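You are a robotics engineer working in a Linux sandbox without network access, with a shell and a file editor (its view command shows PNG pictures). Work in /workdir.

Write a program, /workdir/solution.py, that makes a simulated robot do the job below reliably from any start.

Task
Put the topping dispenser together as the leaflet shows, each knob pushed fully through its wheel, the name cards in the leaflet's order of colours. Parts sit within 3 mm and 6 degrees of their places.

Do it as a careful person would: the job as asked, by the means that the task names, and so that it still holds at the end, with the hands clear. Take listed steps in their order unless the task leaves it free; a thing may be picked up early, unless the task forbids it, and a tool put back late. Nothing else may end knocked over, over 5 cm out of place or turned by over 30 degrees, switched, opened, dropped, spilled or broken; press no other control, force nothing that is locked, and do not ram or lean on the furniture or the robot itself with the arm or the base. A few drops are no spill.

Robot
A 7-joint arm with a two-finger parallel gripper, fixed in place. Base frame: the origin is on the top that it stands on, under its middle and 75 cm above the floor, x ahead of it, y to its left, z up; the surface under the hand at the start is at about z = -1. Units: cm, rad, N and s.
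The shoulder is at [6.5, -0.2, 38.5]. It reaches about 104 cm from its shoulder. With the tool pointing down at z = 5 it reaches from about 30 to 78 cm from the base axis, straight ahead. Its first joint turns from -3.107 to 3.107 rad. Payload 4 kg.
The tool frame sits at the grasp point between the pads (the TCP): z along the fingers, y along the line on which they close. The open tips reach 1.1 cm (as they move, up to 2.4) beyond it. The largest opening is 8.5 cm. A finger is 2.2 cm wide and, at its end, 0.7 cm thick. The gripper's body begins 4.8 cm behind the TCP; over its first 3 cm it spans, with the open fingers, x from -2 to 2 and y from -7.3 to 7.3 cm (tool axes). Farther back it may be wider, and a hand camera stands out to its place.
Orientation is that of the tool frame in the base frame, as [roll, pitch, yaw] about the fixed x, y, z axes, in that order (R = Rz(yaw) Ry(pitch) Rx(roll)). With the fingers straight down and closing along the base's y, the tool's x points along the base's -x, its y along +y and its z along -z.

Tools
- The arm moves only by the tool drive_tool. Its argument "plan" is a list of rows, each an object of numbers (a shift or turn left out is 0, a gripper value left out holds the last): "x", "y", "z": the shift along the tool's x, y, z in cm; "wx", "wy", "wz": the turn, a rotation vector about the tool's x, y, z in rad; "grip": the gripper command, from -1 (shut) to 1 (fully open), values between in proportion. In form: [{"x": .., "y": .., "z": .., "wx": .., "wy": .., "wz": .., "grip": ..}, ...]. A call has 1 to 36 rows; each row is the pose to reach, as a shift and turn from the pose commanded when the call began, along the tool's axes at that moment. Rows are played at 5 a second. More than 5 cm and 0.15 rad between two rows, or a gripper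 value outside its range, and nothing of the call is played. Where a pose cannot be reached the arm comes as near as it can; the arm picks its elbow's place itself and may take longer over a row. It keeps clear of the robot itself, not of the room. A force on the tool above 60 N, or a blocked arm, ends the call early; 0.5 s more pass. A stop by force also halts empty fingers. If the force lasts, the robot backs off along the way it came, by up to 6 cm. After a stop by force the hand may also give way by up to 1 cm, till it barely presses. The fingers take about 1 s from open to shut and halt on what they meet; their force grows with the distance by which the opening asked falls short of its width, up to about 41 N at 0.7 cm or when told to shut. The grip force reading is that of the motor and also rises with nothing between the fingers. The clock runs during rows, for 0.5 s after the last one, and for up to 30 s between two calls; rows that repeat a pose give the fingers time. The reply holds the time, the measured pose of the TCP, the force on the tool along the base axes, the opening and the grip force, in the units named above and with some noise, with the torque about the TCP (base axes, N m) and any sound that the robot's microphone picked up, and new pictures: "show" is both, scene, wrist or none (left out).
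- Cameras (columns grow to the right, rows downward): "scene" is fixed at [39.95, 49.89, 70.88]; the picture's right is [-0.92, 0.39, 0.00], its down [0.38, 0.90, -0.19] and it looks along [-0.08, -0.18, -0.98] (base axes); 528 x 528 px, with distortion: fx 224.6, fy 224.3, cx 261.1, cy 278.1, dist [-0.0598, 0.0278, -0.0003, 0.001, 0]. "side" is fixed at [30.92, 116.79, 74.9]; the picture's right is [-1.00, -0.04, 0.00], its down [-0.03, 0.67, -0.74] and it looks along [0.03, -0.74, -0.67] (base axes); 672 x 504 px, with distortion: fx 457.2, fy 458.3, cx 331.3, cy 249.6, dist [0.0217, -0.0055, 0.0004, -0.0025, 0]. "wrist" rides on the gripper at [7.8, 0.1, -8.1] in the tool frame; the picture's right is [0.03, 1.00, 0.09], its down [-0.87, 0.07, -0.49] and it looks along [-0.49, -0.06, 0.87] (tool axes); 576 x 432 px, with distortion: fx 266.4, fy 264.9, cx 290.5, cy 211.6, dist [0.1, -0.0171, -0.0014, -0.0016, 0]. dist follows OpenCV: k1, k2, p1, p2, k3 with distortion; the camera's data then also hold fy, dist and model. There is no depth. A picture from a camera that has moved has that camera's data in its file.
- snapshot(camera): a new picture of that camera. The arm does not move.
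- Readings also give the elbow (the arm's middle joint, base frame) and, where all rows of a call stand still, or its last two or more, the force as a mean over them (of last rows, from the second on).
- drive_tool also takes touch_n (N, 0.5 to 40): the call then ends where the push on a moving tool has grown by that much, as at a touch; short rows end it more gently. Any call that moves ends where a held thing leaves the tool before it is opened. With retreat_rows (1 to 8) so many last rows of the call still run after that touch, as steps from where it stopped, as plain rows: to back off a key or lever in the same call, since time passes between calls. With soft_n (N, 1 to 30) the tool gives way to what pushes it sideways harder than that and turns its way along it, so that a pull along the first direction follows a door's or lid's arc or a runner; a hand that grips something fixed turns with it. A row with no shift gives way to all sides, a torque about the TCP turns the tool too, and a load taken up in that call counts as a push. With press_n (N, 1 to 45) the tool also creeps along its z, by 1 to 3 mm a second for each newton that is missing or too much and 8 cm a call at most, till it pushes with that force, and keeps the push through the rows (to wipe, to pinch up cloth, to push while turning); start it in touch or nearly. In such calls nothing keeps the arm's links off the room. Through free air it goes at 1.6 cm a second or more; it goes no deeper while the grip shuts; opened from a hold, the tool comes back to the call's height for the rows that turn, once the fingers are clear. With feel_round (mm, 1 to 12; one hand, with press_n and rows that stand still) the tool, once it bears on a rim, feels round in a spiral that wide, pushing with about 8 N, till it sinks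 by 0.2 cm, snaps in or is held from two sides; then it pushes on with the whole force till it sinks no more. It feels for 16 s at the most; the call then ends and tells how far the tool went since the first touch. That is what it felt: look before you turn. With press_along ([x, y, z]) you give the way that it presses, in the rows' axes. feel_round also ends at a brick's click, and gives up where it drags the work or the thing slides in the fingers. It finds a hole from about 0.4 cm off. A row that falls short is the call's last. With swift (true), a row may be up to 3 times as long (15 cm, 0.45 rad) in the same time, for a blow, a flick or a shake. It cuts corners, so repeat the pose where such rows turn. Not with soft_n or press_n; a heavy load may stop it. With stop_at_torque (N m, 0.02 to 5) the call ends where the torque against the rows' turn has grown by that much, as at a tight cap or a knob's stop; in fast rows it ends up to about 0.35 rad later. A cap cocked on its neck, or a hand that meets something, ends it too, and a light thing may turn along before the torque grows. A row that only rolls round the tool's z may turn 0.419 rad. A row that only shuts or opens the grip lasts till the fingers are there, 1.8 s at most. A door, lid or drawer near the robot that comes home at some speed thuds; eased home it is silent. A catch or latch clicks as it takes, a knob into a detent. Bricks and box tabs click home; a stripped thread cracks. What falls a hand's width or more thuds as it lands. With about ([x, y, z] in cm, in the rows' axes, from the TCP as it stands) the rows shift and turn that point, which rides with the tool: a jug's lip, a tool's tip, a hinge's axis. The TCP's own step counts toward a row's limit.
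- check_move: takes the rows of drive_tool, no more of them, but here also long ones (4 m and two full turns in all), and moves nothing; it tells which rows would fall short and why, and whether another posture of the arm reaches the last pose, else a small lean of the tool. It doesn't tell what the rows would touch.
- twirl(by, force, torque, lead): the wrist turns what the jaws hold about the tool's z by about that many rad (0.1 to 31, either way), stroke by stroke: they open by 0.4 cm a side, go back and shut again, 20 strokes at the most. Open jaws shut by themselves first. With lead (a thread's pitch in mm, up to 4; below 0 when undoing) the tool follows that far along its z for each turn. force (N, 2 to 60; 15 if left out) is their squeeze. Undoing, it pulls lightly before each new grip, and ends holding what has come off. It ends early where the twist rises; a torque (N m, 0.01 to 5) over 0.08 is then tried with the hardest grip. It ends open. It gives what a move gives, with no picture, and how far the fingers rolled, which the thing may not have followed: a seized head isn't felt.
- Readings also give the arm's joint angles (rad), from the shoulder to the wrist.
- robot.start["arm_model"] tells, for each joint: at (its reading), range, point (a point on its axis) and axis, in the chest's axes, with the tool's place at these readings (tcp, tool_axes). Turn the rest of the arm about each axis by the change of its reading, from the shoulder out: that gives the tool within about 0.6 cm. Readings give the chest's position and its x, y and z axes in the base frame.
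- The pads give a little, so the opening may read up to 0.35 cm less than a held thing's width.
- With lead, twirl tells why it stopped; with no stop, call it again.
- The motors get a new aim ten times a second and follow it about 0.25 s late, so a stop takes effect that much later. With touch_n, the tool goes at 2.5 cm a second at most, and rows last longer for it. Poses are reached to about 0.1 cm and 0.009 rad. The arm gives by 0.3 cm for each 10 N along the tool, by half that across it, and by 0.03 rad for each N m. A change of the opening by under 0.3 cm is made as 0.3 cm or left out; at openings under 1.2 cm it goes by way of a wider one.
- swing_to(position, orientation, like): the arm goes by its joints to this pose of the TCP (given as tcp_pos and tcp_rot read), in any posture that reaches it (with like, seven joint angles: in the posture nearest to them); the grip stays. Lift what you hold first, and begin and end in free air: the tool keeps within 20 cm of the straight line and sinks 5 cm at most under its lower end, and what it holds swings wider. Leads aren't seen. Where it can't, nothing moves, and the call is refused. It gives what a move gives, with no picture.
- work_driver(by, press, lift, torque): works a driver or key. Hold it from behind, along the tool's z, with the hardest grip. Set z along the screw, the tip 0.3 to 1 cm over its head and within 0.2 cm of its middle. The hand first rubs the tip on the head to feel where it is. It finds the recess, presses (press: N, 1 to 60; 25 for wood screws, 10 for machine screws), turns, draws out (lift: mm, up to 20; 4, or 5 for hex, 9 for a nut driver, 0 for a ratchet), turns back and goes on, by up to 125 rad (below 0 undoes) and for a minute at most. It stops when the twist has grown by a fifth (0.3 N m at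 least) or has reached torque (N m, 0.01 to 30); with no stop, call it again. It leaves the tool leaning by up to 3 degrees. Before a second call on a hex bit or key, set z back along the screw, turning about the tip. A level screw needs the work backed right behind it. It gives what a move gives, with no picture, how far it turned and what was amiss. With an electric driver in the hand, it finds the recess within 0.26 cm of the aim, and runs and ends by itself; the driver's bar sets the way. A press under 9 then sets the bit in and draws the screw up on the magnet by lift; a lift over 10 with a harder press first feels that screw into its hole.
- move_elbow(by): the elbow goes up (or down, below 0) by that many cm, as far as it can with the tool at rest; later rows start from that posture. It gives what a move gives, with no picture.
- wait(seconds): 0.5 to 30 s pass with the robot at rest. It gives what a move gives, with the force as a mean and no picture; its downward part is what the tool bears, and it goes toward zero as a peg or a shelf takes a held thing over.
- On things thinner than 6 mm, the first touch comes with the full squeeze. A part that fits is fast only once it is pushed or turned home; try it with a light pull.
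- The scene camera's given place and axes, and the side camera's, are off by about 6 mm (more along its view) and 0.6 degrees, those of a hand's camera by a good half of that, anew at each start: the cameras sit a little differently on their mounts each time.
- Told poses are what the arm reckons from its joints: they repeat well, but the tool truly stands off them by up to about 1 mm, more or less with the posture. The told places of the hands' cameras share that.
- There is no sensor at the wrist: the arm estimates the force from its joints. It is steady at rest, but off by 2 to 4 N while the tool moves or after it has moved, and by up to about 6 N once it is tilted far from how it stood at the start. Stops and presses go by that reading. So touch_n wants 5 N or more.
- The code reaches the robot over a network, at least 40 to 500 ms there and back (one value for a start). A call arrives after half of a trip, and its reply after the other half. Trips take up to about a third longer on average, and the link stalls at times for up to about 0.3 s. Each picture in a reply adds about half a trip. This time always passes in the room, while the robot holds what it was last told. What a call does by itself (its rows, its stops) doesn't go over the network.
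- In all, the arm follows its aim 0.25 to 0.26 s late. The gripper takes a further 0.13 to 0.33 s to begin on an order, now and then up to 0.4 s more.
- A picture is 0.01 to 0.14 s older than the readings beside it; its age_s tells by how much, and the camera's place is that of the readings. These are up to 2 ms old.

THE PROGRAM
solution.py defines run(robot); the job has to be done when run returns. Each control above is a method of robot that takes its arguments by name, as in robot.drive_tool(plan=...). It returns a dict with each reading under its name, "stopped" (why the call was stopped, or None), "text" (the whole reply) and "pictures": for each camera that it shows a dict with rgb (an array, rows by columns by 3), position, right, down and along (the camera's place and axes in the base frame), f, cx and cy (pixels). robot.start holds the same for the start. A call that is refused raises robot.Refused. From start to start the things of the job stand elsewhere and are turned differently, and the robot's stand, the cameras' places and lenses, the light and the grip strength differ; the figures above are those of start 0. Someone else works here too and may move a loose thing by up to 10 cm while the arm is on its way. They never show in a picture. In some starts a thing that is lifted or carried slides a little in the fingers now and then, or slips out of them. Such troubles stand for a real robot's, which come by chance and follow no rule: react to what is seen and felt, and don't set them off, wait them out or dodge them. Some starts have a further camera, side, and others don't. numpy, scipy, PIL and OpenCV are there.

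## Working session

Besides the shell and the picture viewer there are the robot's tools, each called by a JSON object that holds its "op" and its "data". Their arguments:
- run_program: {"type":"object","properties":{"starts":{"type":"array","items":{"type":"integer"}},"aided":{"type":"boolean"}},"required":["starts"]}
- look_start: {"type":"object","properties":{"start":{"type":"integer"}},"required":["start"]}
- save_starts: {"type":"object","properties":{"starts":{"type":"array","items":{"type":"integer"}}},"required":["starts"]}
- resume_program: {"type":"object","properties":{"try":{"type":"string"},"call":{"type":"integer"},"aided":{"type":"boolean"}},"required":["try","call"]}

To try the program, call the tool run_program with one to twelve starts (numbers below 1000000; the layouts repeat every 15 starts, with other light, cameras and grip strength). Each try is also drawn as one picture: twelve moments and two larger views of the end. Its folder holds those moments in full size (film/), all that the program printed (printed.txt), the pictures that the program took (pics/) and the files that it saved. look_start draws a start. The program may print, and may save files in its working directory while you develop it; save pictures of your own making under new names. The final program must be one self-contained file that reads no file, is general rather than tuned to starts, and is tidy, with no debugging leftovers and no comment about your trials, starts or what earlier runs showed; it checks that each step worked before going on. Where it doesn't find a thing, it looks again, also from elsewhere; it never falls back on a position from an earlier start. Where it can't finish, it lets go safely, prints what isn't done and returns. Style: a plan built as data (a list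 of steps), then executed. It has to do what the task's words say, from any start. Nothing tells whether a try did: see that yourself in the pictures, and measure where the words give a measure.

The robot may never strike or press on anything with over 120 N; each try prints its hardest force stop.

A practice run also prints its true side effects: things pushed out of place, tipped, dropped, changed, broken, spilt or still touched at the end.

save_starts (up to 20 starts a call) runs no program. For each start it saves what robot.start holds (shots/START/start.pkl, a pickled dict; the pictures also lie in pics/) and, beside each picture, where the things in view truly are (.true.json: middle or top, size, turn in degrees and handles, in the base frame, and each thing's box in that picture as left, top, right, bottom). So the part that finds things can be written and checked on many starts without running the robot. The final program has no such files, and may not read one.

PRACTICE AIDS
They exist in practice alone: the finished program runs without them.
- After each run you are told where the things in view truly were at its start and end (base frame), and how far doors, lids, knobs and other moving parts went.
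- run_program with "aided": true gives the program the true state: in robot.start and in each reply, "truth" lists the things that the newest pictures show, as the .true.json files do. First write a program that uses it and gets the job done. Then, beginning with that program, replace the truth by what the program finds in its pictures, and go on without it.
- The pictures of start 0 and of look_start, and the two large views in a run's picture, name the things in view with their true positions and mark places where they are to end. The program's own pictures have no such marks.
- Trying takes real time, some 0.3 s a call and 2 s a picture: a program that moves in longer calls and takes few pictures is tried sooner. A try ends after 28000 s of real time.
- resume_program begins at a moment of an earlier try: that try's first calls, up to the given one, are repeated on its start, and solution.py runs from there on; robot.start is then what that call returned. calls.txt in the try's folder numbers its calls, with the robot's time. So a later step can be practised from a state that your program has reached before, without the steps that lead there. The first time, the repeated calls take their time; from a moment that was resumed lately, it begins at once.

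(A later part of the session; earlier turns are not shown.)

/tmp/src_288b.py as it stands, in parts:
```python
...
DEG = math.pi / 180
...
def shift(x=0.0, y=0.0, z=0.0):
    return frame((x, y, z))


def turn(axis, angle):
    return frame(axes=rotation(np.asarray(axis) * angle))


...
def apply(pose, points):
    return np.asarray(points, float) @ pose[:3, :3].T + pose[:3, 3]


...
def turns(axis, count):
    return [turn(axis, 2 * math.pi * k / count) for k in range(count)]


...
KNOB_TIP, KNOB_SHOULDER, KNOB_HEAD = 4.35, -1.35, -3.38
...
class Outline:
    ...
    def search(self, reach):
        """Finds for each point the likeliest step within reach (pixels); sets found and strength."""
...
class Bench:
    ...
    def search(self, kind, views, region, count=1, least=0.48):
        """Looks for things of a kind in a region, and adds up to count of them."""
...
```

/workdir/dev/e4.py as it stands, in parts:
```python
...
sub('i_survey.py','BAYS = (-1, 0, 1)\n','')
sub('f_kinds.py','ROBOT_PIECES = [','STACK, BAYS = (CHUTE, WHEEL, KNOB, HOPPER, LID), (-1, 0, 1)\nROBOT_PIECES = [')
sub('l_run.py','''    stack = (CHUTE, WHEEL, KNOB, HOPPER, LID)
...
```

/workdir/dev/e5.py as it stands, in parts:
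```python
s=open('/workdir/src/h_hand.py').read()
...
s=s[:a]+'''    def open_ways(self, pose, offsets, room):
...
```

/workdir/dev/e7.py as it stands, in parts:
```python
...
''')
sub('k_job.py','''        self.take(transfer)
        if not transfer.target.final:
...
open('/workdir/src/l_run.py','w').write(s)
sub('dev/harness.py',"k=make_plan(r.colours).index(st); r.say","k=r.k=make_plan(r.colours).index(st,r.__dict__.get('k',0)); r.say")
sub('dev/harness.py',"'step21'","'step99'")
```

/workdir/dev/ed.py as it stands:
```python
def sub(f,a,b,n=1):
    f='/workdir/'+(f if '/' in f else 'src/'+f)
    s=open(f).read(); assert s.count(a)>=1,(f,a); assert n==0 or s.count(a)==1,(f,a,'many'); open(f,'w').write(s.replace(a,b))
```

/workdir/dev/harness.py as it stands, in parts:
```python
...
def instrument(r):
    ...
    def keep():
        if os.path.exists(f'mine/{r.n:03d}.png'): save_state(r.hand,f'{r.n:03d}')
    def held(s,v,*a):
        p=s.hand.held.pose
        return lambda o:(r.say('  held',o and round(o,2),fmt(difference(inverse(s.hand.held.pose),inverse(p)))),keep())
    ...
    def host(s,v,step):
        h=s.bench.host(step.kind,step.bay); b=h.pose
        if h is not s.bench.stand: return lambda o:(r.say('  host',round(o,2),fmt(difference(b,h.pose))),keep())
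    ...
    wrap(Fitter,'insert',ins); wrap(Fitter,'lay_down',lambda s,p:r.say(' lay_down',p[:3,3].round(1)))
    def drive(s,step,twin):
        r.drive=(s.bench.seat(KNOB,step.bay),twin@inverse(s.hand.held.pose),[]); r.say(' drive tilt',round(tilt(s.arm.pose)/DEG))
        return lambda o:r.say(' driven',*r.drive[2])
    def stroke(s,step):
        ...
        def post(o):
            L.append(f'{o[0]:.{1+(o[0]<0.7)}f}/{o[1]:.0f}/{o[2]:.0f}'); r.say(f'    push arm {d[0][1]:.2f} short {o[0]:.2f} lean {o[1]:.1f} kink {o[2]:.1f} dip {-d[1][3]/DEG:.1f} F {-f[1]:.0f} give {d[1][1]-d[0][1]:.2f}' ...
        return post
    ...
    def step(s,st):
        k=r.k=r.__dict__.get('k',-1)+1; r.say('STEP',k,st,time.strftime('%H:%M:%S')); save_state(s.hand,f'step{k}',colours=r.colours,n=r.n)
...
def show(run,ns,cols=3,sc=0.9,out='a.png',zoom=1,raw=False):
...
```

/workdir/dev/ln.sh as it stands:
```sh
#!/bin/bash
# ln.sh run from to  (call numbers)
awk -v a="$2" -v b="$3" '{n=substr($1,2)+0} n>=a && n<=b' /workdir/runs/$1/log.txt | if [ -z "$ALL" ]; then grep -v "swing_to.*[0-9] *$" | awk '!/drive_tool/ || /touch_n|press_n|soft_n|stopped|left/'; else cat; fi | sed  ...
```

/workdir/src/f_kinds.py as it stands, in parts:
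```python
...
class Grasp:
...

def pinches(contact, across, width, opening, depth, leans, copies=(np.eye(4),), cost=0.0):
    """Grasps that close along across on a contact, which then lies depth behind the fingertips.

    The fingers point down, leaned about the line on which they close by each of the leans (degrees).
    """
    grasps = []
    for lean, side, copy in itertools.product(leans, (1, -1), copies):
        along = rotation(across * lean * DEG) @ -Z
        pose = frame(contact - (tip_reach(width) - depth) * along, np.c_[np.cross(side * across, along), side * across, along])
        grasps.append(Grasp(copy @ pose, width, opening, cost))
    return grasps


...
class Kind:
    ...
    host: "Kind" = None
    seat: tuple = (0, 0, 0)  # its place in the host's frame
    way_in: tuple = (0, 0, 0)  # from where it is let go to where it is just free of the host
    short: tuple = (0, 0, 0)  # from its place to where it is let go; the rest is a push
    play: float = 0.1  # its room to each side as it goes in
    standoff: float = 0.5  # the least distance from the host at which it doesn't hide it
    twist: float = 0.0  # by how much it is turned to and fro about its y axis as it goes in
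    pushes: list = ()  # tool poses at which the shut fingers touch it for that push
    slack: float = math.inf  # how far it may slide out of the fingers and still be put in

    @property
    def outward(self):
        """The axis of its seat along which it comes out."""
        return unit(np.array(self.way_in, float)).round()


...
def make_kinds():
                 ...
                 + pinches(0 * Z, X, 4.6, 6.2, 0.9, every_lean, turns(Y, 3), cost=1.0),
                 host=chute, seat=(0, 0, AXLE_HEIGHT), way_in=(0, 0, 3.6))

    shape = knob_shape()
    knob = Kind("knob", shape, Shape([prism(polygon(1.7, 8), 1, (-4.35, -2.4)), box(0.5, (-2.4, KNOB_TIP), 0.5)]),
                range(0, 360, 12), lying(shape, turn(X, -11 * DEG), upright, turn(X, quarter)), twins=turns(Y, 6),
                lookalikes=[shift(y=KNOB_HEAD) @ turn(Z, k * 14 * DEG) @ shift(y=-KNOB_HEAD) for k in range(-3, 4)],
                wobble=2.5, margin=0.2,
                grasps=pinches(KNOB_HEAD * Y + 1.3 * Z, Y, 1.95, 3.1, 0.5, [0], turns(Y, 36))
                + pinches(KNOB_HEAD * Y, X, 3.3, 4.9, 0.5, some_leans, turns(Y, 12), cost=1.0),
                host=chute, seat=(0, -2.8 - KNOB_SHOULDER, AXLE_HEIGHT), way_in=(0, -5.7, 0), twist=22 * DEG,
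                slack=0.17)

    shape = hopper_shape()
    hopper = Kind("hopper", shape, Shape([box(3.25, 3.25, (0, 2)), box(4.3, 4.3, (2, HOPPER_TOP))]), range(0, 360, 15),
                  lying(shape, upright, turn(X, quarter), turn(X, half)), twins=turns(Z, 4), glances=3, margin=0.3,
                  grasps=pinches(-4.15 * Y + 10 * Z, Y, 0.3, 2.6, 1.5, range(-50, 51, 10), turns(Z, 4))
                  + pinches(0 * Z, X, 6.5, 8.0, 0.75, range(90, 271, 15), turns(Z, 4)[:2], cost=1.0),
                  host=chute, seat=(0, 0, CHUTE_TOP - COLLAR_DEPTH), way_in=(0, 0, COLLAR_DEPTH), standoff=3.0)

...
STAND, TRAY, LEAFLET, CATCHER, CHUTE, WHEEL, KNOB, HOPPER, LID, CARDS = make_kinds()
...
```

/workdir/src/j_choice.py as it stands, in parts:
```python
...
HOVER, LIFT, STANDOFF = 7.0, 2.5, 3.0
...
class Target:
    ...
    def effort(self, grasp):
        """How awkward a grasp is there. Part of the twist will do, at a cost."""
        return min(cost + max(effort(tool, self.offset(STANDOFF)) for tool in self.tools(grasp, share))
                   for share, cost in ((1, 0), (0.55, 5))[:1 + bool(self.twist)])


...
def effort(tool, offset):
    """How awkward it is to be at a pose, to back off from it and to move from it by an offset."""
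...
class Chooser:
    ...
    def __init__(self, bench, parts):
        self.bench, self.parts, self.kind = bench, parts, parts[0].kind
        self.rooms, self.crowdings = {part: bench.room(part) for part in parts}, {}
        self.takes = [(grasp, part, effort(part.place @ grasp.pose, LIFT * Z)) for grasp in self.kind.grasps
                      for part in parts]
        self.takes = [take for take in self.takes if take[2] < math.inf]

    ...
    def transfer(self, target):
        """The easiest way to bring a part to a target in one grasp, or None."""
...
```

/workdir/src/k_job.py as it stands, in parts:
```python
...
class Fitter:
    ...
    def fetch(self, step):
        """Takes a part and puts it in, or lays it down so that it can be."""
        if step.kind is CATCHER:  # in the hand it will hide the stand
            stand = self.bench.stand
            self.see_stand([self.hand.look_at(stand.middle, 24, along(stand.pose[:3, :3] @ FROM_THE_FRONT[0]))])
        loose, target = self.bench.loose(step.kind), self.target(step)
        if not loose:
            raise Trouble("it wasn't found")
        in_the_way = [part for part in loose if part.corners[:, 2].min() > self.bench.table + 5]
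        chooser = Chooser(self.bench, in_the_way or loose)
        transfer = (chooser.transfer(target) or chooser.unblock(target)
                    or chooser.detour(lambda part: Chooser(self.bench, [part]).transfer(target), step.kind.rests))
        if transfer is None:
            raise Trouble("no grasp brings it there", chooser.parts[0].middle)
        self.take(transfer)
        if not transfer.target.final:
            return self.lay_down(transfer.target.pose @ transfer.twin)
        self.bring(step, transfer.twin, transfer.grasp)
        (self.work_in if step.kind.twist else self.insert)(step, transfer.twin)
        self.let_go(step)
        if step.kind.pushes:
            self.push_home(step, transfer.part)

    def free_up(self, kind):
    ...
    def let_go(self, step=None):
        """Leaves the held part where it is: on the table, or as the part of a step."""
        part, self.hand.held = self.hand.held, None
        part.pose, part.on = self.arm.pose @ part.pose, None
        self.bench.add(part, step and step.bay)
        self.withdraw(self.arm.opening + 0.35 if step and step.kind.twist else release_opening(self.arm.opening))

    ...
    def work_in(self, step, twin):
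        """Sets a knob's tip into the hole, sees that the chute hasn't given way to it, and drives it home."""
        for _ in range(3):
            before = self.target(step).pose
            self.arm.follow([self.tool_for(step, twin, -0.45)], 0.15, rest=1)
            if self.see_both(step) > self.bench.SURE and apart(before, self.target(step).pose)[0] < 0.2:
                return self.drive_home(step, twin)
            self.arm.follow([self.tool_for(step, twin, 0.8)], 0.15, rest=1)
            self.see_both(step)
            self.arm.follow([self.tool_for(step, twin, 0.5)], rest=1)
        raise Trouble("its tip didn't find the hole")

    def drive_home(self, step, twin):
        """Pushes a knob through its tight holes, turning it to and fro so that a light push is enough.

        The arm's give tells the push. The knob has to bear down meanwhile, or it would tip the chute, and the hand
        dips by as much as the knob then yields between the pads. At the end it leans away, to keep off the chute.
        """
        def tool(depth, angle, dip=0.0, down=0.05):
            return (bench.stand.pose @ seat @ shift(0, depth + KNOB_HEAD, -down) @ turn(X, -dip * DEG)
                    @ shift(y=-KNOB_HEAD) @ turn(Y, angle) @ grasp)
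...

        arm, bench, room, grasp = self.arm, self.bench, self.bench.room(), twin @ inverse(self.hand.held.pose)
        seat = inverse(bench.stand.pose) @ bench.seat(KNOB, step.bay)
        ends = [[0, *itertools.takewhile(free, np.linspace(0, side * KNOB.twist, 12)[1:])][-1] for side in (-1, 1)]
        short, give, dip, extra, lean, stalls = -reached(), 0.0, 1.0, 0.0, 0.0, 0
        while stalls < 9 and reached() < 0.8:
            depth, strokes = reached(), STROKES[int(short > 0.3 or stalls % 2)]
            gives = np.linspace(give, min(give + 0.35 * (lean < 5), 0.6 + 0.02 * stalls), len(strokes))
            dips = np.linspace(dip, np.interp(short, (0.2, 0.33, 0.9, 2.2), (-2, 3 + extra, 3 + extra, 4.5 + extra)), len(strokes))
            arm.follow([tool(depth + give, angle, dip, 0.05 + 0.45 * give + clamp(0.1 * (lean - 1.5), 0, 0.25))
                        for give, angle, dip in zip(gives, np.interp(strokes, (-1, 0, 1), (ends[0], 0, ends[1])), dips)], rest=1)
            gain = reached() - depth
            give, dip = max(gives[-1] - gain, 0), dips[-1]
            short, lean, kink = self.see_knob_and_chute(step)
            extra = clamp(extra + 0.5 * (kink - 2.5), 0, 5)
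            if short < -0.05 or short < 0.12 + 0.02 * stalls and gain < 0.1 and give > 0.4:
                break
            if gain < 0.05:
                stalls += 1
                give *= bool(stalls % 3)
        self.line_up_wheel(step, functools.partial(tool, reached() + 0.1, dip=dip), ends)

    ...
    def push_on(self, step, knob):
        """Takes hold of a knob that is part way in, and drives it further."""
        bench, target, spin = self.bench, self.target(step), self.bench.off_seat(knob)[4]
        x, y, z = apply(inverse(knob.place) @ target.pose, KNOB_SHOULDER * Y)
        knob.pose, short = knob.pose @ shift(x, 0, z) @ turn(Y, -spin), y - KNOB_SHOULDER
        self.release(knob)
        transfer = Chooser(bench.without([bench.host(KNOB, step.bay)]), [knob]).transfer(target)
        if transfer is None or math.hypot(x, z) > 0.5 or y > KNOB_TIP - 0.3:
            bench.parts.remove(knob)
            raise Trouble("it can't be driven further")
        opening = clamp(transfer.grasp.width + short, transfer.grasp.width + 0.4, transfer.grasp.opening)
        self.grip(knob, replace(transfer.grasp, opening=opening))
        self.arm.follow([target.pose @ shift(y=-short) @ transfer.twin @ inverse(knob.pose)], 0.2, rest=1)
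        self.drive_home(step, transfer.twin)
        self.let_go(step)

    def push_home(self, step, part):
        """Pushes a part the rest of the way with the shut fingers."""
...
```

```bash
cd /workdir/dev; python - <<'E'
from harness import *
show('042_start52',[281,289,293,295,297,299],cols=2,sc=0.9,zoom=2)
E
./ln.sh 042_start52 326 640 | grep -E "TROUBLE|driven|held|take|push arm" | cut -c1-230 | awk '!/push arm/ || 0' | head -70
```

```text
[326 TROUBLE in advance it doesn't sit in its place
[334 take chute [29.7 5.4 6.5] tilt 21 w 5.6
[341 held 0.56 -0.01 -0.01 -0.01 / 0 0.2 0.1
[348 held 0.56 0.01 0 -0.01 / 0 0 0.1
[350 held 0.58 0 0 0 / 0.1 0 0.0
[365 take knob [34.3 4.8 11. ] tilt 10 w 1.95
[404 driven 3.0/-0/-2 2.9/-0/-1 2.6/-0/-1 2.4/0/-0 2.2/0/1 1.9/0/1 1.6/0/1 1.4/0/1 1.1/0/1 0.9/0/2 0.58/0/2 0.36/0/1 0.21/1/1 0.09/0/3 0.05/0/2
[409 take knob [39.7 38.9 1.4] tilt 1 w 1.95
[420 held 0.66 0.01 -0.01 0 / -0.1 0.2 0.3
[424 held 0.75 -0.05 0.01 0.20 / 0.1 3.9 -0.1
[424 TROUBLE in advance it has slid too far in the fingers
[429 held 0.79 0.01 0 0 / 0.1 -0.1 -0.1
[444 take knob [39.7 38.9 1.7] tilt 4 w 1.95
[451 held 0.72 0.01 0 0 / 0.2 1.3 -0.1
[452 4 [40.03 39.87 21.97] F [0.2, -1.6, 0.2] w 1.01 0.1 stopped in row 4: the held thing left the tool; the commanded pose is now the measured one
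[452 TROUBLE in go it slipped out of the fingers
[464 take knob [38.2 38.4 1.5] tilt 11 w 1.95
[471 held 0.77 -0.03 -0.01 0 / 0 0.1 0.2
[475 held 0.69 -0.01 -0.01 0 / 0 -0.1 0.2
[477 held 0.76 -0.01 -0.01 0 / 0 -0.1 0.1
[479 held 0.76 -0.01 0 0 / 0 0 0.1
[520 driven 5.1/0/-2 4.7/-0/-1 4.4/0/-0 4.1/-0/-0 3.8/0/1 3.4/1/2 3.1/0/1 2.7/0/1 2.4/0/1 2.0/0/1 1.7/0/1 1.3/0/1 1.0/1/2 0.66/1/2 0.30/0/3 0.10/1/3 -
[525 take knob [44.3 31.3 0.4] tilt 11 w 1.95
[534 held 0.84 -0.02 -0.01 0 / -0.1 -0.1 -0.1
[535 2 [44.08 35.07 13.04] F [0.5, -3.4, -0.5] w 1.01 0.1 stopped in row 2: the held thing left the tool; the commanded pose is now the measured one
[535 TROUBLE in go it slipped out of the fingers
[555 take knob [47.9 24.7 0.4] tilt 13 w 1.95
[562 held 0.61 0.04 -0.01 0 / 0 -0.5 -0.0
[567 held 0.69 0.15 0 0.21 / 0 -5.1 -0.0
[567 TROUBLE in advance it has slid too far in the fingers
[572 held 0.6 0.06 0 -0.01 / -0.1 1.4 0.1
[587 take knob [47.9 24.8 0.6] tilt 16 w 1.95
[594 held 0.68 0.05 0 -0.02 / 0.1 0.8 -0.0
[598 held 0.66 0.05 -0.01 0 / 0 -0.4 0.0
[600 held 0.68 0.04 0 0 / 0 -0.7 0.1
[602 held 0.71 0.04 0 0 / 0 -0.8 0.0
[605 25 [42.43 25.95 13.8 ] F [-0.3, -1.0, 0.3] w 0.94 0 stopped in row 4: the held thing left the tool; the commanded pose is now the measured one
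[605 TROUBLE in drive_home it slipped out of the fingers
[631 TROUBLE in advance it doesn't show in its place
```

View /workdir/v/a.png

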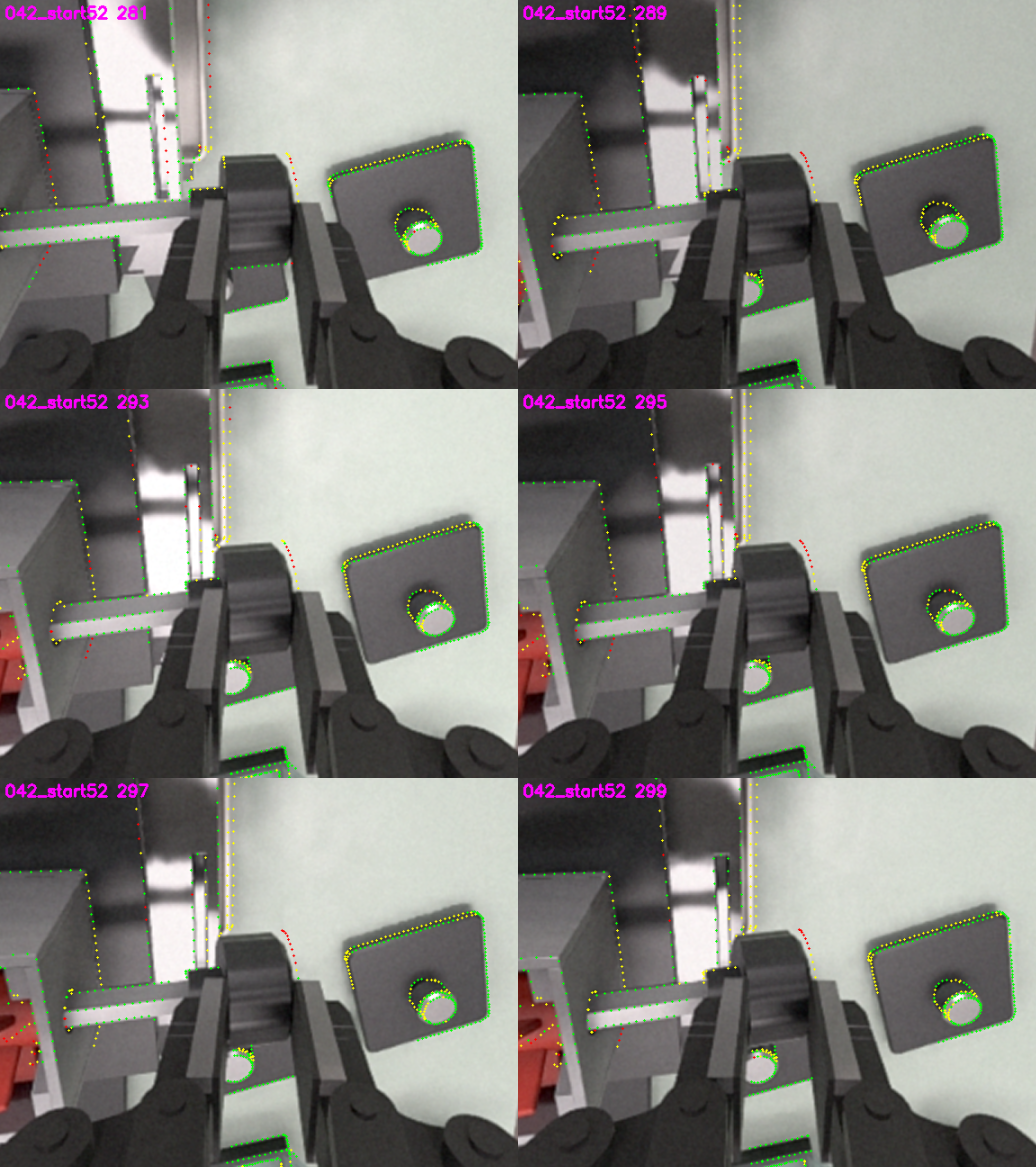

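```bash
cd /workdir/dev; cat slides.py | head -30; cat slips.py | head -30; python - <<'E'
import glob,re,collections
T=collections.defaultdict(lambda:collections.Counter())
for d in sorted(glob.glob('/workdir/runs/0[34]*_start*')):
    r=d.split('/')[-1]
    if int(r[:3])<33 or r[:3] in('040','041'): continue
    try: L=open(d+'/log.txt').read().splitlines()
    except: continue
    kind=None; ev=[]; gf=[]; n=0
    for l in L:
        m=re.search(r' take (\w+( card| catcher)?) ',l)
        if m: kind=m[1].split()[-1]; n+=1; T[kind]['take']+=1
        m=re.search(r'held ([\d.]+) (\S+) (\S+) (\S+) / (\S+) (\S+)',l)
        if m and (abs(float(m[4]))>0.14 and float(m[1])>0.45): ev.append(f'{kind[:2]}:{m[4]}/{float(m[6]):.0f}'); T[kind]['slide']+=1
        if 'TROUBLE' in l and 'slipped' in l: w=re.search(r'in (\w+)',l)[1]; ev.append(f'{kind.upper()}@{w}'); T[kind]['slip_'+w]+=1
        m=re.search(r' w ([\d.]+) ([\d.]+)',l)
        if m and kind=='knob' and float(m[2])>15: gf.append(float(m[2]))
    if n>8: print(r,n,'grip',round(sorted(gf)[len(gf)//2]) if gf else None,*ev)
for k,v in T.items(): print(k,dict(v))
E
```

```text
import sys,glob,re
for d in sorted(sum([glob.glob(f'/workdir/runs/{a}*') for a in sys.argv[1:]],[])):
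    for l in open(d+'/log.txt'):
        if ' take ' in l: kind=l.split('take ')[1].split('[')[0]; ins=False; k=0; tl=l.split('tilt')[1].split()[0]
        if 'insert tilt' in l or 'push' in l: ins=True
        if ' held ' in l and 'thing' not in l:
            x=[float(a) for a in l.split('held')[1].replace('/','').split()]; k+=1
            if not ins and (max(map(abs,x[1:4]))>0.13 or abs(x[5])>3.5 or x[0]<0.5): print(d.split('/')[-1],l.split()[0][1:],kind,'tilt',tl,'look',k,*x)
import glob,re
for f in sorted(glob.glob('/workdir/runs/*/log.txt')):
    L=open(f).read().split('\n'); take=None; drop=False; n=0; sl=[]
    for i,l in enumerate(L):
        if re.search(r'take (.*?) tilt',l): take=l; drop=False; n+=1; j=i
        if 'DROP' in l: drop=True
        if 'TROUBLE' in l and 'slipped' in l and not drop and take:
            mv=[x for x in L[j:i] if ('drive_tool' in x or 'swing_to' in x) and ' F ' in x]; k=[q for q,x in enumerate(mv) if "touch_n': 9" in x][0]
            sl.append((n,re.search(r'take (.*?) \[',take).group(1),[re.search(r' (\d+)s\]',x).group(1)+'s '+re.search(r'(\[[^\[]*\]) F',x).group(1) for x in [mv[k+1]]+mv[k+2:][-2:]]))
    for s in sl: print(f.split('/')[3],n,re.sub(' +',' ',str(s)).replace("'",''))
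038_start38 27 grip 21 CATCHER@follow kn:0.27/-1 KNOB@follow KNOB@follow
038_start40 19 grip 18
038_start41 21 grip 23 KNOB@follow KNOB@follow
038_start42 23 grip 31
039_start38 25 grip 21 KNOB@go kn:-0.23/2 KNOB@advance
039_start41 17 grip 22
039_start42 19 grip 31
039_start43 19 grip 22 ch:0.31/-0 ch:0.46/0 ho:-0.19/0 ho:0.31/-0
039_start45 19 grip 28 ch:0.19/0 wh:0.24/-1 WHEEL@go WHEEL@go KNOB@go ho:1.48/0 ca:0.31/-0
039_start46 23 grip 36 ca:1.07/8 ca:0.90/2 ca:0.45/3 ch:1.47/0 CARD@go
039_start47 20 grip 28 KNOB@drive_home
039_start48 19 grip 21
042_start41 19 grip 22
042_start42 19 grip 31
042_start45 23 grip 27 ch:0.24/0 KNOB@drive_home li:-0.18/3 li:0.21/-5 ca:0.32/-2
042_start46 18 grip 37 ch:0.34/-1 ch:0.32/0 kn:-0.21/-1 KNOB@go li:0.23/0
042_start49 19 grip 20
042_start50 24 grip 33 CATCHER@advance ch:0.51/-1 kn:0.19/-1 ca:0.24/0
042_start51 18 grip 34
042_start52 38 grip 22 ch:0.45/-1 KNOB@go kn:0.21/3 KNOB@drive_home kn:0.20/4 KNOB@go KNOB@go kn:0.21/-5 KNOB@drive_home HOPPER@go ca:-0.15/-1 ca:0.29/32 ca:0.22/34 ca:-0.26/17 ca:-0.15/21 CARD@go ca:0.28/6
catcher {'take': 25, 'slip_follow': 1, 'slide': 3, 'slip_advance': 1}
chute {'take': 70, 'slide': 9}
wheel {'take': 63, 'slide': 1, 'slip_go': 2}
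knob {'take': 89, 'slide': 7, 'slip_follow': 4, 'slip_go': 6, 'slip_advance': 1, 'slip_drive_home': 4}
hopper {'take': 55, 'slide': 3, 'slip_go': 1}
lid {'take': 57, 'slide': 3}
card {'take': 70, 'slide': 9, 'slip_go': 2}
```

```bash
cd /workdir; for d in runs/*; do f=$d/log.txt; [ -f $f ] || continue; n=$(grep -cE " w 3\.[23][0-9]* [1-4][0-9]\." $f); [ "$n" -gt 0 ] && echo -n "$(basename $d):$n "; done; echo; ls runs | sed 's/_.*//' | uniq | tr '\n' ' '; cat dev/creep.py | head -20; grep -n -A12 "def knob_shape" src/c_parts.py; grep -n "KNOB_" src/c_parts.py | head -3; grep -n -A22 "def tip_reach" src/c_parts.py; grep -n -A14 "def chute_shape" src/c_parts.py;  grep -n -A10 "def tray_shape" src/c_parts.py; sed -n 1,22p src/c_parts.py
```

```text
023_start7:35 026_start7:8 027_start7:13 038_start38:6 038_start41:8 038_start42:7 042_start52:9 
002 003 004 006 007 008 009 010 011 012 013 014 015 016 017 018 019 020 021 022 023 024 025 026 027 028 029 030 031 032 033 034 035 036 037 038 039 040 041 042 from harness import *
import re
for run in sys.argv[1:]:
    d,R=records(run); L=open(d+'/log.txt').read().split('\n'); out=[]; k=None
    for l in L:
        if 'drive tilt' in l:
            if out: print(run[-2:],' '.join(out))
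            out=[]; k=None
        m=re.match(r'\[(\d+) .*push (\S+):\S*\(p',l)
        if m:
            n=int(m[1]); h,v=scene_at(run,n); v.riders.append(h.held); kn=h.held; k0=kn.pose
            if k is not None: kn.pose=k
            a=refit([v],Belief(kn,(0.1,0.03,0.1),(2,0.3,1),frame(1.3*Z)),h.bench.parts,10); k=kn.pose
            p=apply(k,KNOB_HEAD*Y)-apply(k0,KNOB_HEAD*Y); w=(k[2,1]-k0[2,1])
            out.append(f'{m[2]}:({p[0]:.2f} {-p[2]:.2f} {-w/DEG:.0f})'.replace('0.','.'))
    print(run[-2:],' '.join(out))
57:def knob_shape():
58-    shaft = [(polygon(0.5, 6), KNOB_SHOULDER), (polygon(0.5, 6), KNOB_TIP - 0.7), (polygon(0.23, 6), KNOB_TIP)]
59-    return Shape([prism(polygon(1.62, 24), 1, (-4.35, -2.4), (0.17, 0.17, 0.17)), loft(1, shaft, STEEL, SHINY),
60-                  prism(polygon(0.68, 12), 1, (-2.4, KNOB_SHOULDER), (0.17, 0.17, 0.17))], 0.2)
61-
62-
63-def hopper_shape():
64-    funnel = [([(-3.23, 3.23), (3.23, 3.23), (2.5, 2.5), (-2.5, 2.5)], 1.15),
65-              ([(-4.3, 4.3), (4.3, 4.3), (4, 4), (-4, 4)], 3.5)]
66-    return Shape(turned([loft(2, funnel, finish=CLEAR), box(4.0, (4.0, 4.3), (3.5, HOPPER_TOP - 0.03), finish=CLEAR),
67-                         box(3.9, (4.0, 4.3), (HOPPER_TOP - 0.02, HOPPER_TOP), GLASS, RIM),
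68-                         box(3.23, (2.9, 3.23), (0, COLLAR_DEPTH), BLACK),
69-                         box(3.23, (2.5, 3.23), (COLLAR_DEPTH, 1.14), BLACK)], Z, 4), 0.4)
16:KNOB_TIP, KNOB_SHOULDER, KNOB_HEAD = 4.35, -1.35, -3.38
58:    shaft = [(polygon(0.5, 6), KNOB_SHOULDER), (polygon(0.5, 6), KNOB_TIP - 0.7), (polygon(0.23, 6), KNOB_TIP)]
60:                  prism(polygon(0.68, 12), 1, (-2.4, KNOB_SHOULDER), (0.17, 0.17, 0.17))], 0.2)
96:def tip_reach(opening):
97-    """How far the fingertips stand beyond the TCP."""
98-    return 1.1 + math.sqrt(32.66 - (opening / 2 - 0.62) ** 2) - math.sqrt(32.66 - (4.25 - 0.62) ** 2)
99-
100-
101-def fingers(opening):
102-    tip, half = tip_reach(opening), opening / 2
103-    pad = [(x * side, tip - z) for side in (-1, 1) for x, z in ((1.1, 3.75), (1.1, 0.45), (0.65, 0))]
104-    back = [(half + 0.65, tip - 0.4), (half + 1.35, tip - 1.1), (half + 1.35, tip - 4), (half + 0.65, tip - 4)]
105-    link = [(half - 0.1, tip - 3.8), (half + 1.4, tip - 3.8), (half + 3.1, tip - 4.6), (6.3 + half / 4.25, -7.5),
106-            (6.3 + half / 4.25, -9.5), (0.3, -9.5)]
107-    return mirrored([prism(pad, 1, (half, half + 0.65), (0.2, 0.2, 0.2)), prism(back, 0, 1.1, finish=VAGUE),
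108-                     prism(link, 0, 2, finish=VAGUE)], Y) + [box(2, 4, (-11, -4.8), finish=VAGUE)]
109-
110-
111-@functools.lru_cache(maxsize=None)
112-def finger_shape(opening):
113-    return Shape(fingers(opening), 0.25)
114-
115-
116-@functools.lru_cache(maxsize=None)
117-def hand_shape(opening):
118-    """The fingers, the gripper's body, its cameras and the wrist."""
41:def chute_shape():
42-    walls = (SPIGOT, CHUTE_TOP)
43-    cheek = prism([(2.42, 3), (2.42, 6.3), (1.5, 6.3), (0.86, 5.4), (0.86, 3)], 1, (2.0, 2.5), GREY)
44-    hole = prism(polygon(0.56, 12) + (0, AXLE_HEIGHT), 1, (2.8, 2.81), DARK)
45-    return Shape(mirrored([box((2.5, 2.8), 2.8, walls, GREY)], X) + mirrored([cheek], X, Y)
46-                 + mirrored([box(2.5, (2.5, 2.8), walls, GREY), box(0.86, (2.0, 2.5), (3, 4.24), GREY), hole], Y)
47-                 + [box(2.5, 2.5, (SPIGOT, 1.9), GREY), box(2.5, 2.5, (1.9, 2), (0.28, 0.29, 0.28)),
48-                    box(1.7, 1.2, (2, 2.01), BLACK), prism(rounded(2.1, 1.6, 0.5), 2, (0.01, SPIGOT), GREY),
49-                    prism(rounded(2.1, 1.6, 0.5), 2, (0, 0.01), DARK)], 0.3, gloom=0.75)
50-
51-
52-def wheel_shape():
53-    return Shape([prism(polygon(0.84, 12), 1, 2.4, RED), prism(polygon(0.52, 6), 1, 2.41, BLACK)]
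54-                 + turned([box((0.7, 2.3), 1.85, 0.11, RED)], Y, 6), 0.3)
55-
83:def tray_shape():
84-    return Shape([box(11.5, (-12.2, -1), (0, 0.6), BLUE), box(11.5, 1, (0, 1.7), BLUE),
85-                  box(10.5, (-4.9, -4), (0.6, 1.8), BLUE)], 0.8)
86-
87-
88-def on_leaflet(pieces):
89-    return [piece.placed(LEAFLET_PAGE) for piece in pieces]
90-
91-
92-def leaflet_shape(x=20.7, y=(0, 30.2)):
93-    return Shape(on_leaflet([box(x, y, (-0.2, 0), WHITE, SHINY), box((1.3, 19.7), (3.1, 8), (0, 0.01), DARK)]), 0.8)

# ----------------------------------------------------------------------------------------------
# The things of the job. Each stands on z = 0 of its own frame, or has its axis along y.
# In the stand's frame the origin is under the middle hole and the front is towards -y.
# ----------------------------------------------------------------------------------------------

TABLE, TINT = np.array([0.66, 0.78, 0.68]), np.array([0.38, 0.49, 0.48])
BLACK, DARK, GREY = (0.07, 0.07, 0.07), (0.29, 0.29, 0.31), (0.73, 0.76, 0.75)
STEEL, WHITE, GLASS = (0.82, 0.82, 0.85), (0.9, 0.89, 0.88), (0.56, 0.65, 0.7)
RED, BLUE = (0.75, 0.2, 0.15), (0.42, 0.57, 0.75)
CARD_COLOURS = {"orange": (0.9, 0.55, 0.25), "purple": (0.6, 0.3, 0.75), "teal": (0.25, 0.65, 0.65)}

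PITCH, STAND_FLOOR, STAND_TOP, RAIL_TOP, SLOT_Y = 10.5, 0.55, 8.6, 7.78, -6.39
CHUTE_TOP, SPIGOT, AXLE_HEIGHT = 6.6, 1.6, 5.1
HOPPER_TOP, COLLAR_DEPTH, LIP = 11.5, 0.7, 0.8
KNOB_TIP, KNOB_SHOULDER, KNOB_HEAD = 4.35, -1.35, -3.38
CARD_NAME = np.array([[(x, 0, z) for x in np.linspace(-2.2, 2.2, 30)] for z in (2.0, 2.15, 2.3)])
LEAFLET_PAGE = shift(z=0.48) @ turn(X, 60 * DEG)
LEAFLET_STRIPS = [(4.9, 2.05, 0), (10.5, 2.05, 0), (16.2, 2.05, 0)]


def stand_shape():
```

```bash
cd /workdir; cat src/j_choice.py; cat dev/res.py dev/mk.py dev/ed.py
```

```text
# ----------------------------------------------------------------------------------------------
# Choosing a part, a grasp and a way round to put it
# ----------------------------------------------------------------------------------------------

HOVER, LIFT, STANDOFF = 7.0, 2.5, 3.0
TO_FINGERTIPS = turn(Y, -33 * DEG)  # from the tool's z to the camera's line of sight to them


@dataclass(eq=False)
class Target:
    pose: np.ndarray  # where a part is let go
    way_out: np.ndarray  # from there to where it is just free
    final: bool = True  # False on the table
    twist: float = 0.0

    def offset(self, standoff):
        return self.way_out + standoff * unit(self.way_out)

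    def barred(self, kind, room):
        """Whether a part of a kind would run into something on its way in."""
        return any(room.gap(moved(self.pose, share * self.offset(STANDOFF)), kind.hull) < 0.1 for share in (0, 0.5, 1))

    def tools(self, grasp, share):
        """The tool's pose there; with a twist, the two at a share of it, just before a finger grazes the host."""
        if not self.twist:
            return [self.pose @ grasp]
        return [self.pose @ shift(y=-1) @ turn(Y, side * share * self.twist) @ grasp for side in (-1, 1)]

    def effort(self, grasp):
        """How awkward a grasp is there. Part of the twist will do, at a cost."""
        return min(cost + max(effort(tool, self.offset(STANDOFF)) for tool in self.tools(grasp, share))
                   for share, cost in ((1, 0), (0.55, 5))[:1 + bool(self.twist)])


@dataclass
class Transfer:
    part: Part
    grasp: Grasp
    target: Target
    twin: np.ndarray
    cost: float

    def stations(self):
        """Where the hand takes the part and where it lets go: its pose, its way from there and its opening."""
        return [(self.part.place @ self.grasp.pose, LIFT * Z, self.grasp.opening)] + [
            (tool, self.target.offset(STANDOFF), release_opening(self.grasp.width))
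            for tool in self.target.tools(self.twin @ self.grasp.pose, 0.55)]

    def meets(self, other):
        """Whether the hand or the part would run into another part."""
        room = Room([other], -math.inf)
        return self.target.barred(self.part.kind, room) or any(crowding(*at, room) == math.inf for at in self.stations())


def backed(tool, cm=HOVER):
    return tool @ shift(z=-cm)


def release_opening(width):
    return max(width + 0.7, 1.3)


def effort(tool, offset):
    """How awkward it is to be at a pose, to back off from it and to move from it by an offset."""
    if tilt(tool) > 62 * DEG:
        return math.inf
    grazing = max(tilt(tool @ TO_FINGERTIPS) - 50 * DEG, 0)
    return (3 * tilt(tool) ** 2 + 6 * grazing ** 2
            + max(strain(joints_for(pose)) for pose in (tool, backed(tool), moved(tool, offset))))


def crowding(tool, offset, opening, room):
    """How near the hand comes to things meanwhile."""
    gap = 0.8
    for pose in (tool, *(backed(tool, cm) for cm in (1, 2.5, 4.5, HOVER)), moved(tool, offset / 2), moved(tool, offset)):
        gap = room.hand_gap(pose, opening, gap)
        if gap < 0.08:
            return math.inf
    return 2 * (0.8 - gap) ** 2


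class Chooser:
    """Weighs the ways to move one of some like parts."""

    def __init__(self, bench, parts):
        self.bench, self.parts, self.kind = bench, parts, parts[0].kind
        self.rooms, self.crowdings = {part: bench.room(part) for part in parts}, {}
        self.takes = [(grasp, part, effort(part.place @ grasp.pose, LIFT * Z)) for grasp in self.kind.grasps
                      for part in parts]
        self.takes = [take for take in self.takes if take[2] < math.inf]

    def crowding(self, part, tool, offset, opening):
        key = part, (tool.round(3) + 0.0).tobytes(), opening
        if key not in self.crowdings:
            self.crowdings[key] = crowding(tool, offset, opening, self.rooms[part])
        return self.crowdings[key]

    def options(self, target):
        for grasp, takes in itertools.groupby(self.takes, key=lambda take: take[0]):
            if grasp.cost < 0.5 or not target.final:
                puts = [(twin, target.effort(twin @ grasp.pose)) for twin in self.kind.twins]
                for (_, part, take), (twin, put) in itertools.product(takes, puts):
                    if put < math.inf:
                        turning = 0.5 * apart(part.place, target.pose @ twin)[1]
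                        yield Transfer(part, grasp, target, twin, grasp.cost + take + put + turning)

    def transfer(self, target):
        """The easiest way to bring a part to a target in one grasp, or None."""
        bars = [part for part in self.bench.strays() if target.barred(self.kind, Room([part], -math.inf))]
        best, least = None, math.inf
        for option in sorted(self.options(target), key=lambda option: option.cost):
            if option.cost < least and all(bar is option.part for bar in bars):
                take, *puts = option.stations()
                option.cost += self.crowding(option.part, *take)
                if option.cost < least:
                    option.cost += (max(self.crowding(option.part, *put) for put in puts)
                                    + 0.03 * np.abs(joints_for(take[0]) - joints_for(puts[0][0])).max())
                if option.cost < least:
                    best, least = option, option.cost
        return best

    def unblock(self, target):
        """A way to lay aside another part that is in the way of a transfer to a target, or None."""
        strays = self.bench.strays()
        wanted = Chooser(self.bench.without(strays), self.parts).transfer(target)
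        for stray in strays if wanted else ():
            if stray is not wanted.part and wanted.meets(stray):
                transfer = Chooser(self.bench, [stray]).detour(lambda laid: not wanted.meets(laid), stray.kind.rests[:1])
                if transfer:
                    return transfer
        return None

    def detour(self, suits, rests):
        """A way to lay a part on the table so that it suits, or else on a face from which it can be turned so."""
        second_best = None
        for rest in rests:
            for stop in itertools.islice(table_places(self.bench, self.parts[0], rest), 80):
                transfer = self.transfer(stop)
                if transfer and suits(Part(self.kind, stop.pose)):
                    return transfer
                if rest is not rests[0]:
                    second_best = second_best or transfer
        return second_best


def table_places(bench, part, attitude):
    """Free places on the table for a part in an attitude: near, handy and roomy ones first, and well spread."""
    def dislike(spot):
        return (0.3 * math.dist(spot, middle) + abs(math.hypot(*spot[:2]) - 52)
                - 3 * min(cdist([spot[:2]], taken).min(), 12))

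    kind, middle = part.kind, part.middle
    parts = bench.parts + [Part(DOORSTEP, bench.stand.pose)]
    taken = np.vstack([bench.foreign] + [apply(part.place, part.kind.hull.skin) for part in parts])[:, :2]
    room, attitude, spots = Room(parts, -math.inf), lying(kind.shape, attitude)[0], sorted(bench.spots, key=dislike)
    attitude = moved(attitude, -apply(attitude, kind.shape.middle) * (1, 1, 0))
    while spots:
        for yaw in (0, 45, -45, 90, -90, 135, -135, 180):
            pose = frame(spots[0]) @ turn(Z, heading(bench.stand.pose) + yaw * DEG) @ attitude
            if room.gap(pose, kind.hull) > 1 and kind.hull.distance(apply(inverse(pose), bench.foreign)).min() > 3:
                yield Target(pose, 0.3 * Z, final=False)
        spots = [spot for spot in spots if math.dist(spot, spots[0]) > 7]
import sys,pickle
run,k=sys.argv[1],int(sys.argv[2]); end=int(sys.argv[3]) if len(sys.argv)>3 else 99; tag=sys.argv[4] if len(sys.argv)>4 else f'step{k}'
n=pickle.load(open(f'/workdir/runs/{run}/mine/{tag}.pkl','rb'))['n']; print('call',n)
open('/workdir/solution.py','w').write(f'''import sys
sys.path.insert(0,'/workdir/dev')
from harness import *
def run(robot):
  r=Proxy(robot,{n}); h,S=load_state('/workdir/runs/{run}/mine/{tag}.pkl',r); r.hand=h; instrument(r); j=job_from(h); r.colours=S['colours']
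  try:
    if {'again' in tag}: j.recover(make_plan(r.colours,ORDER)[{k}],h.arm.pose[:3,3])
    r.k={k}-1
    for step in make_plan(r.colours,ORDER)[{k}:{end}]:
        why=j.carry_out(step)
        if why: print('NOT DONE',step,why)
    j.finish()
  except Exception as e:
    r.say(traceback.format_exc()); print(repr(e))
''')
"""mk.py [final] : self-contained solution, instrumented unless final"""
import sys,glob,re
src=''.join(open(f).read() for f in sorted(glob.glob('/workdir/src/*.py')))
def cut(f,name):
    s=open('/workdir/dev/'+f).read(); m=re.search(r'^(def|class) '+name+r'\b.*?(?=^\S)',s+'\nX',re.S|re.M) ; a=m.start(); b=re.search(r'^\S',s[a+1:].split('\n',1)[1]+'\nX',re.M).start()
    return s[a:s.index('\n',a)+1+b]
if 'final' not in sys.argv:
    src+='\nimport os,pickle,time,traceback\nnp.set_printoptions(precision=3,suppress=True,linewidth=170)\n'+cut('lib.py','Proxy')+''.join(cut('harness.py',n) for n in ('fmt','save_state','instrument'))+'''
_run=run
def run(robot):
  global r
  r=Proxy(robot); r.colours=None; instrument(r)
  try: _run(r)
  except Exception as e:
    r.say(traceback.format_exc()); print(repr(e))
'''
if 'drop' in sys.argv: src+=open('/workdir/dev/drop.py').read()
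open('/workdir/solution.py','w').write(src)
def sub(f,a,b,n=1):
    f='/workdir/'+(f if '/' in f else 'src/'+f)
    s=open(f).read(); assert s.count(a)>=1,(f,a); assert n==0 or s.count(a)==1,(f,a,'many'); open(f,'w').write(s.replace(a,b))
```

```bash
cp -r /workdir/src /tmp/src_bak10; cd /workdir/dev; python - <<'E'
from ed import sub
sub('f_kinds.py','''def pinches(contact, across, width, opening, depth, leans, copies=(np.eye(4),), cost=0.0):
    """Grasps that close along across on a contact, which then lies depth behind the fingertips.
''','''def pinches(contact, across, width, opening, depth, leans, copies=(np.eye(4),), cost=0.0, aside=0.0):
    """Grasps that close along across on a contact, which then lies depth behind the fingertips, and aside.
''')
sub('f_kinds.py','Grasp(copy @ pose, width','Grasp(copy @ pose @ shift(-aside), width')
sub('f_kinds.py','''grasps=pinches(KNOB_HEAD * Y + 1.3 * Z, Y, 1.95, 3.1, 0.5, [0], turns(Y, 36))
''','''grasps=pinches(KNOB_HEAD * Y, Y, 1.95, 3.1, 1.1, [0], turns(Y, 36), aside=1.86)
''')
sub('f_kinds.py','''way_in=(0, -5.7, 0), twist=22 * DEG,
                slack=0.17)''','''short=(0, -0.8, 0), way_in=(0, -4.9, 0),
                twist=22 * DEG, slack=0.9,
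                last_grasps=pinches(KNOB_HEAD * Y + 1.3 * Z, Y, 1.95, 3.1, 0.53, [0], turns(Y, 36)))''')
sub('f_kinds.py','''    slack: float''','''    last_grasps: list = ()  # grasps that leave the fingers room to drive it the rest of the way
    slack: float''')
sub('j_choice.py','def __init__(self, bench, parts):','def __init__(self, bench, parts, grasps=None):')
sub('j_choice.py','''        self.takes = [(grasp, part, effort(part.place @ grasp.pose, LIFT * Z)) for grasp in self.kind.grasps
                      for part in parts]''','''        self.takes = [(grasp, part, effort(part.place @ grasp.pose, LIFT * Z))
                      for grasp in grasps or self.kind.grasps for part in parts]''')
sub('j_choice.py','''at a share of it, just before a finger grazes the host."""''','''at a share of it."""''')
sub('j_choice.py','self.pose @ shift(y=-1) @ turn(Y','self.pose @ turn(Y')
sub('k_job.py','''        self.let_go(step)
        if step.kind.pushes:
            self.push_home(step, transfer.part)
''','''        self.let_go(step)
        if any(step.kind.short):
            (self.push_on if step.kind.twist else self.push_home)(step, transfer.part)
''')
sub('k_job.py','return self.drive_home(step, twin)','return self.drive_home(step, twin, 1.0)')
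sub('k_job.py','def drive_home(self, step, twin):','def drive_home(self, step, twin, until=0):')
sub('k_job.py','''np.interp(short, (0.2, 0.33, 0.9, 2.2), (-2, 3 + extra, 3 + extra, 4.5 + extra)), len(strokes))''',
'''1.5 + extra if until else np.interp(short, (0.2, 0.33, 0.9, 2.2), (-2, 3 + extra, 3 + extra, 4.5 + extra)), len(strokes))''')
sub('k_job.py','if short < -0.05 or short','if short < until - 0.05 or short')
sub('k_job.py','''[knob]).transfer(target)
        if transfer is None or''','''[knob], KNOB.last_grasps).transfer(target)
        if transfer is None or''')
sub('dev/harness.py','def drive(s,step,twin):','def drive(s,step,twin,*a):')
sub('dev/harness.py','''give {d[1][1]-d[0][1]:.2f}'); keep()''','''give {d[1][1]-d[0][1]:.2f} Fz {f[2]:.0f} w {arm.opening:.2f} head',apply(s.hand.held.pose,KNOB_HEAD*Y)[::2].round(2)); keep()''')
E
python res.py 042_start52 8 11 step8
```

```text
call 204
```

```bash
cd /workdir/dev; ./ln.sh 042_start50 255 330 | grep -E "TROUBLE|driven|held|take|measure|insert|lay_down|accept" | cut -c1-130 | tail -22; echo; W=400 ./ln.sh 042_start50 330 565 | grep -E "TROUBLE|driven|held|take|measure|insert|lay_down|accept|wheel"
```

```text
[255 held 0.58 0 0 0 / 0 0.0 -0.0
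[259 held 0.58 0 0 0 / 0 -0.1 -0.0
[263 held 0.59 -0.01 0.01 0 / 0 0.1 -0.0
[267 held 0.59 0 0 0 / 0 0.1 0.0
[271 held 0.58 0 0 0 / 0 0.0 -0.0
[275 held 0.57 0 0 0 / 0 -0.1 0.0
[279 held 0.59 0 0 0 / 0 0.0 0.0
[283 held 0.61 0.01 0 0 / 0 -0.1 -0.0
[287 held 0.58 0 0.01 0 / 0 0.0 0.0
[287 TROUBLE in insert it didn't go in
[287 lay_down [ 49.3 -16. 1.3]
[292 held 0.63 -0.04 0 0 / 0 0.4 -0.1
[309 measure chute (middle) 0.82 0.01 -0.02 0.02 / 0 0 -0.8
[309 take wheel [ 49.3 -16. 1.3] tilt 10 w 2.45
[316 held 0.59 -0.04 0 0.01 / 0.1 -0.9 -0.1
[320 held 0.6 0.03 0 0 / 0.1 -0.5 -0.0
[322 held 0.59 0.01 0 0 / 0.1 -0.2 -0.0
[322 insert tilt 9 [30.1 -0.36 14.73]
[326 held 0.58 0 0 0 / 0 -0.1 0.0
[330 held 0.6 0 0 0 / 0 0 -0.0

[330 held 0.6 0 0 0 / 0 0 -0.0
[332 inserted wheel (middle) probes 3 [0.1 0.03 0.07]
[337 measure wheel (middle) 0.64 0.01 -0.04 -0.02 / -0.1 -3.3 -0.7
[337 STEP 8 wheel (right) 19:58:00
[337 take wheel [72.5 -1.1 1.3] tilt 0 w 2.45
[340 settle wheel 0.77 -0.05 -0.02 -0.01 / 0.1 0 0.2
[344 held 0.61 0.03 0.02 0 / -0.2 -0.9 0.1
[348 held 0.61 0 0.01 0 / -0.1 0 0.1
[350 held 0.59 0.01 0 0 / -0.1 -0.1 0.1
[350 insert tilt 1 [36.92 7.7 14.78]
[352 inserted wheel (right) probes 1 [ 0.02 0.01 -0.02]
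[357 measure wheel (right) 0.72 -0.11 0.01 -0.03 / 0.2 -10.0 0.0
[357 take knob [65.1 14.3 1.5] tilt 4 w 1.95
[364 held 0.83 0 0 0 / 0.1 -0.7 0.0
[368 held 0.83 0.01 0 0 / 0.1 -0.1 -0.1
[370 held 0.77 0.01 0 0 / 0.1 -0.1 -0.1
[372 held 0.79 0.01 0 0 / 0 -0.2 -0.0
[396 wheel 0.67 -16
[398 wheel 0.68 -15
[400 wheel 0.69 -15
[402 wheel 0.68 -15
[403 driven 5.4/0/-2 5.1/0/-2 5.1/-0/-2 5.1/-0/-2 5.1/-0/-2 5.1/0/-2 5.1/-0/-2 5.1/-0/-2 5.1/-0/-2 5.1/-0/-2 5.1/-0/-2
[408 measure knob (left) 0.79 -0.01 -5.07 -0.07 / -1.1 0.7 -0.6
[411 measure knob (left) 0.81 -0.01 -5.07 -0.09 / -0.4 1.5 -0.3
[413 measure knob (left) 0.77 -0.02 -5.08 -0.09 / -0.7 2.3 -0.4
[413 take knob [ 27.8 -12.3 11.4] tilt 10 w 1.95
[441 wheel 0.65 -13
[443 wheel 0.66 -13
[445 wheel 0.66 -13
[447 wheel 0.69 -13
[448 driven 5.1/0/-2 5.1/0/-2 5.1/0/-2 5.1/0/-1 5.1/0/-1 5.1/0/-1 5.1/0/-1 5.0/1/0 5.1/1/-0 5.0/1/0
[453 measure knob (left) 0.74 0.06 -5.76 -1.14 / 15.3 -2.7 -0.3
[456 measure knob (left) 0.73 0.05 -5.76 -1.15 / 15.7 -0.9 0.3
[458 measure knob (left) 0.72 0.04 -5.77 -1.16 / 15.9 2.2 1.1
[458 TROUBLE in advance it can't be driven further
[462 measure knob (left) 0.64 0.02 -5.62 -1.06 / 14.9 1.2 0.7
[465 measure knob (left) 0.68 0.03 -5.68 -1.12 / 15.2 1.4 0.8
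[467 measure knob (left) 0.7 0.04 -5.68 -1.12 / 15.4 1.6 1.0
[478 measure chute (left) 0.59 -0.09 -0.04 0.55 / 7.9 0 0.5
[480 measure chute (left) 0.74 -0.08 0.15 0.59 / 10.9 -0.1 -0.0
[482 measure chute (left) 0.6 -0.08 0.06 0.59 / 9.5 -0.1 0.2
[482 TROUBLE in advance it doesn't sit in its place
[493 take chute [22.8 -8. 6.8] tilt 24 w 5.6
[501 held 0.57 -0.05 0.01 0.03 / 0 -1.8 -0.1
[508 held 0.65 0 0 0 / 0 -0.1 -0.0
[510 held 0.66 0 0 0 / 0 0 0.0
[510 insert tilt 13 [23.1 -8.11 11.51]
[512 inserted chute (left) probes 1 [-0.01 -0.03 0.03]
[517 measure chute (left) 0.58 -0.01 -0.02 0.50 / 7.4 0 0.2
[519 measure chute (left) 0.75 0 0.21 0.59 / 11.6 -0.1 0.0
[521 measure chute (left) 0.77 -0.02 0.20 0.60 / 11.6 0.1 0.1
[521 TROUBLE in advance it doesn't sit in its place
[530 take chute [22.8 -7.8 6.9] tilt 27 w 5.6
[538 held 0.56 -0.08 0.01 0.01 / 0.2 0.4 -0.0
[545 held 0.58 0 0 -0.01 / 0.1 -0.1 0.0
[547 held 0.62 0.01 0 -0.01 / 0 0.0 0.0
[547 insert tilt 15 [23.1 -8.08 11.53]
[549 inserted chute (left) probes 1 [-0.04 -0.01 0.04]
[554 measure chute (left) 0.61 -0.01 0.03 0.50 / 8.0 0 0.2
[556 measure chute (left) 0.74 -0.02 0.20 0.60 / 11.6 0 0.1
[558 measure chute (left) 0.77 -0.04 0.20 0.60 / 11.6 0.1 0.1
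[558 TROUBLE in advance it doesn't sit in its place
```

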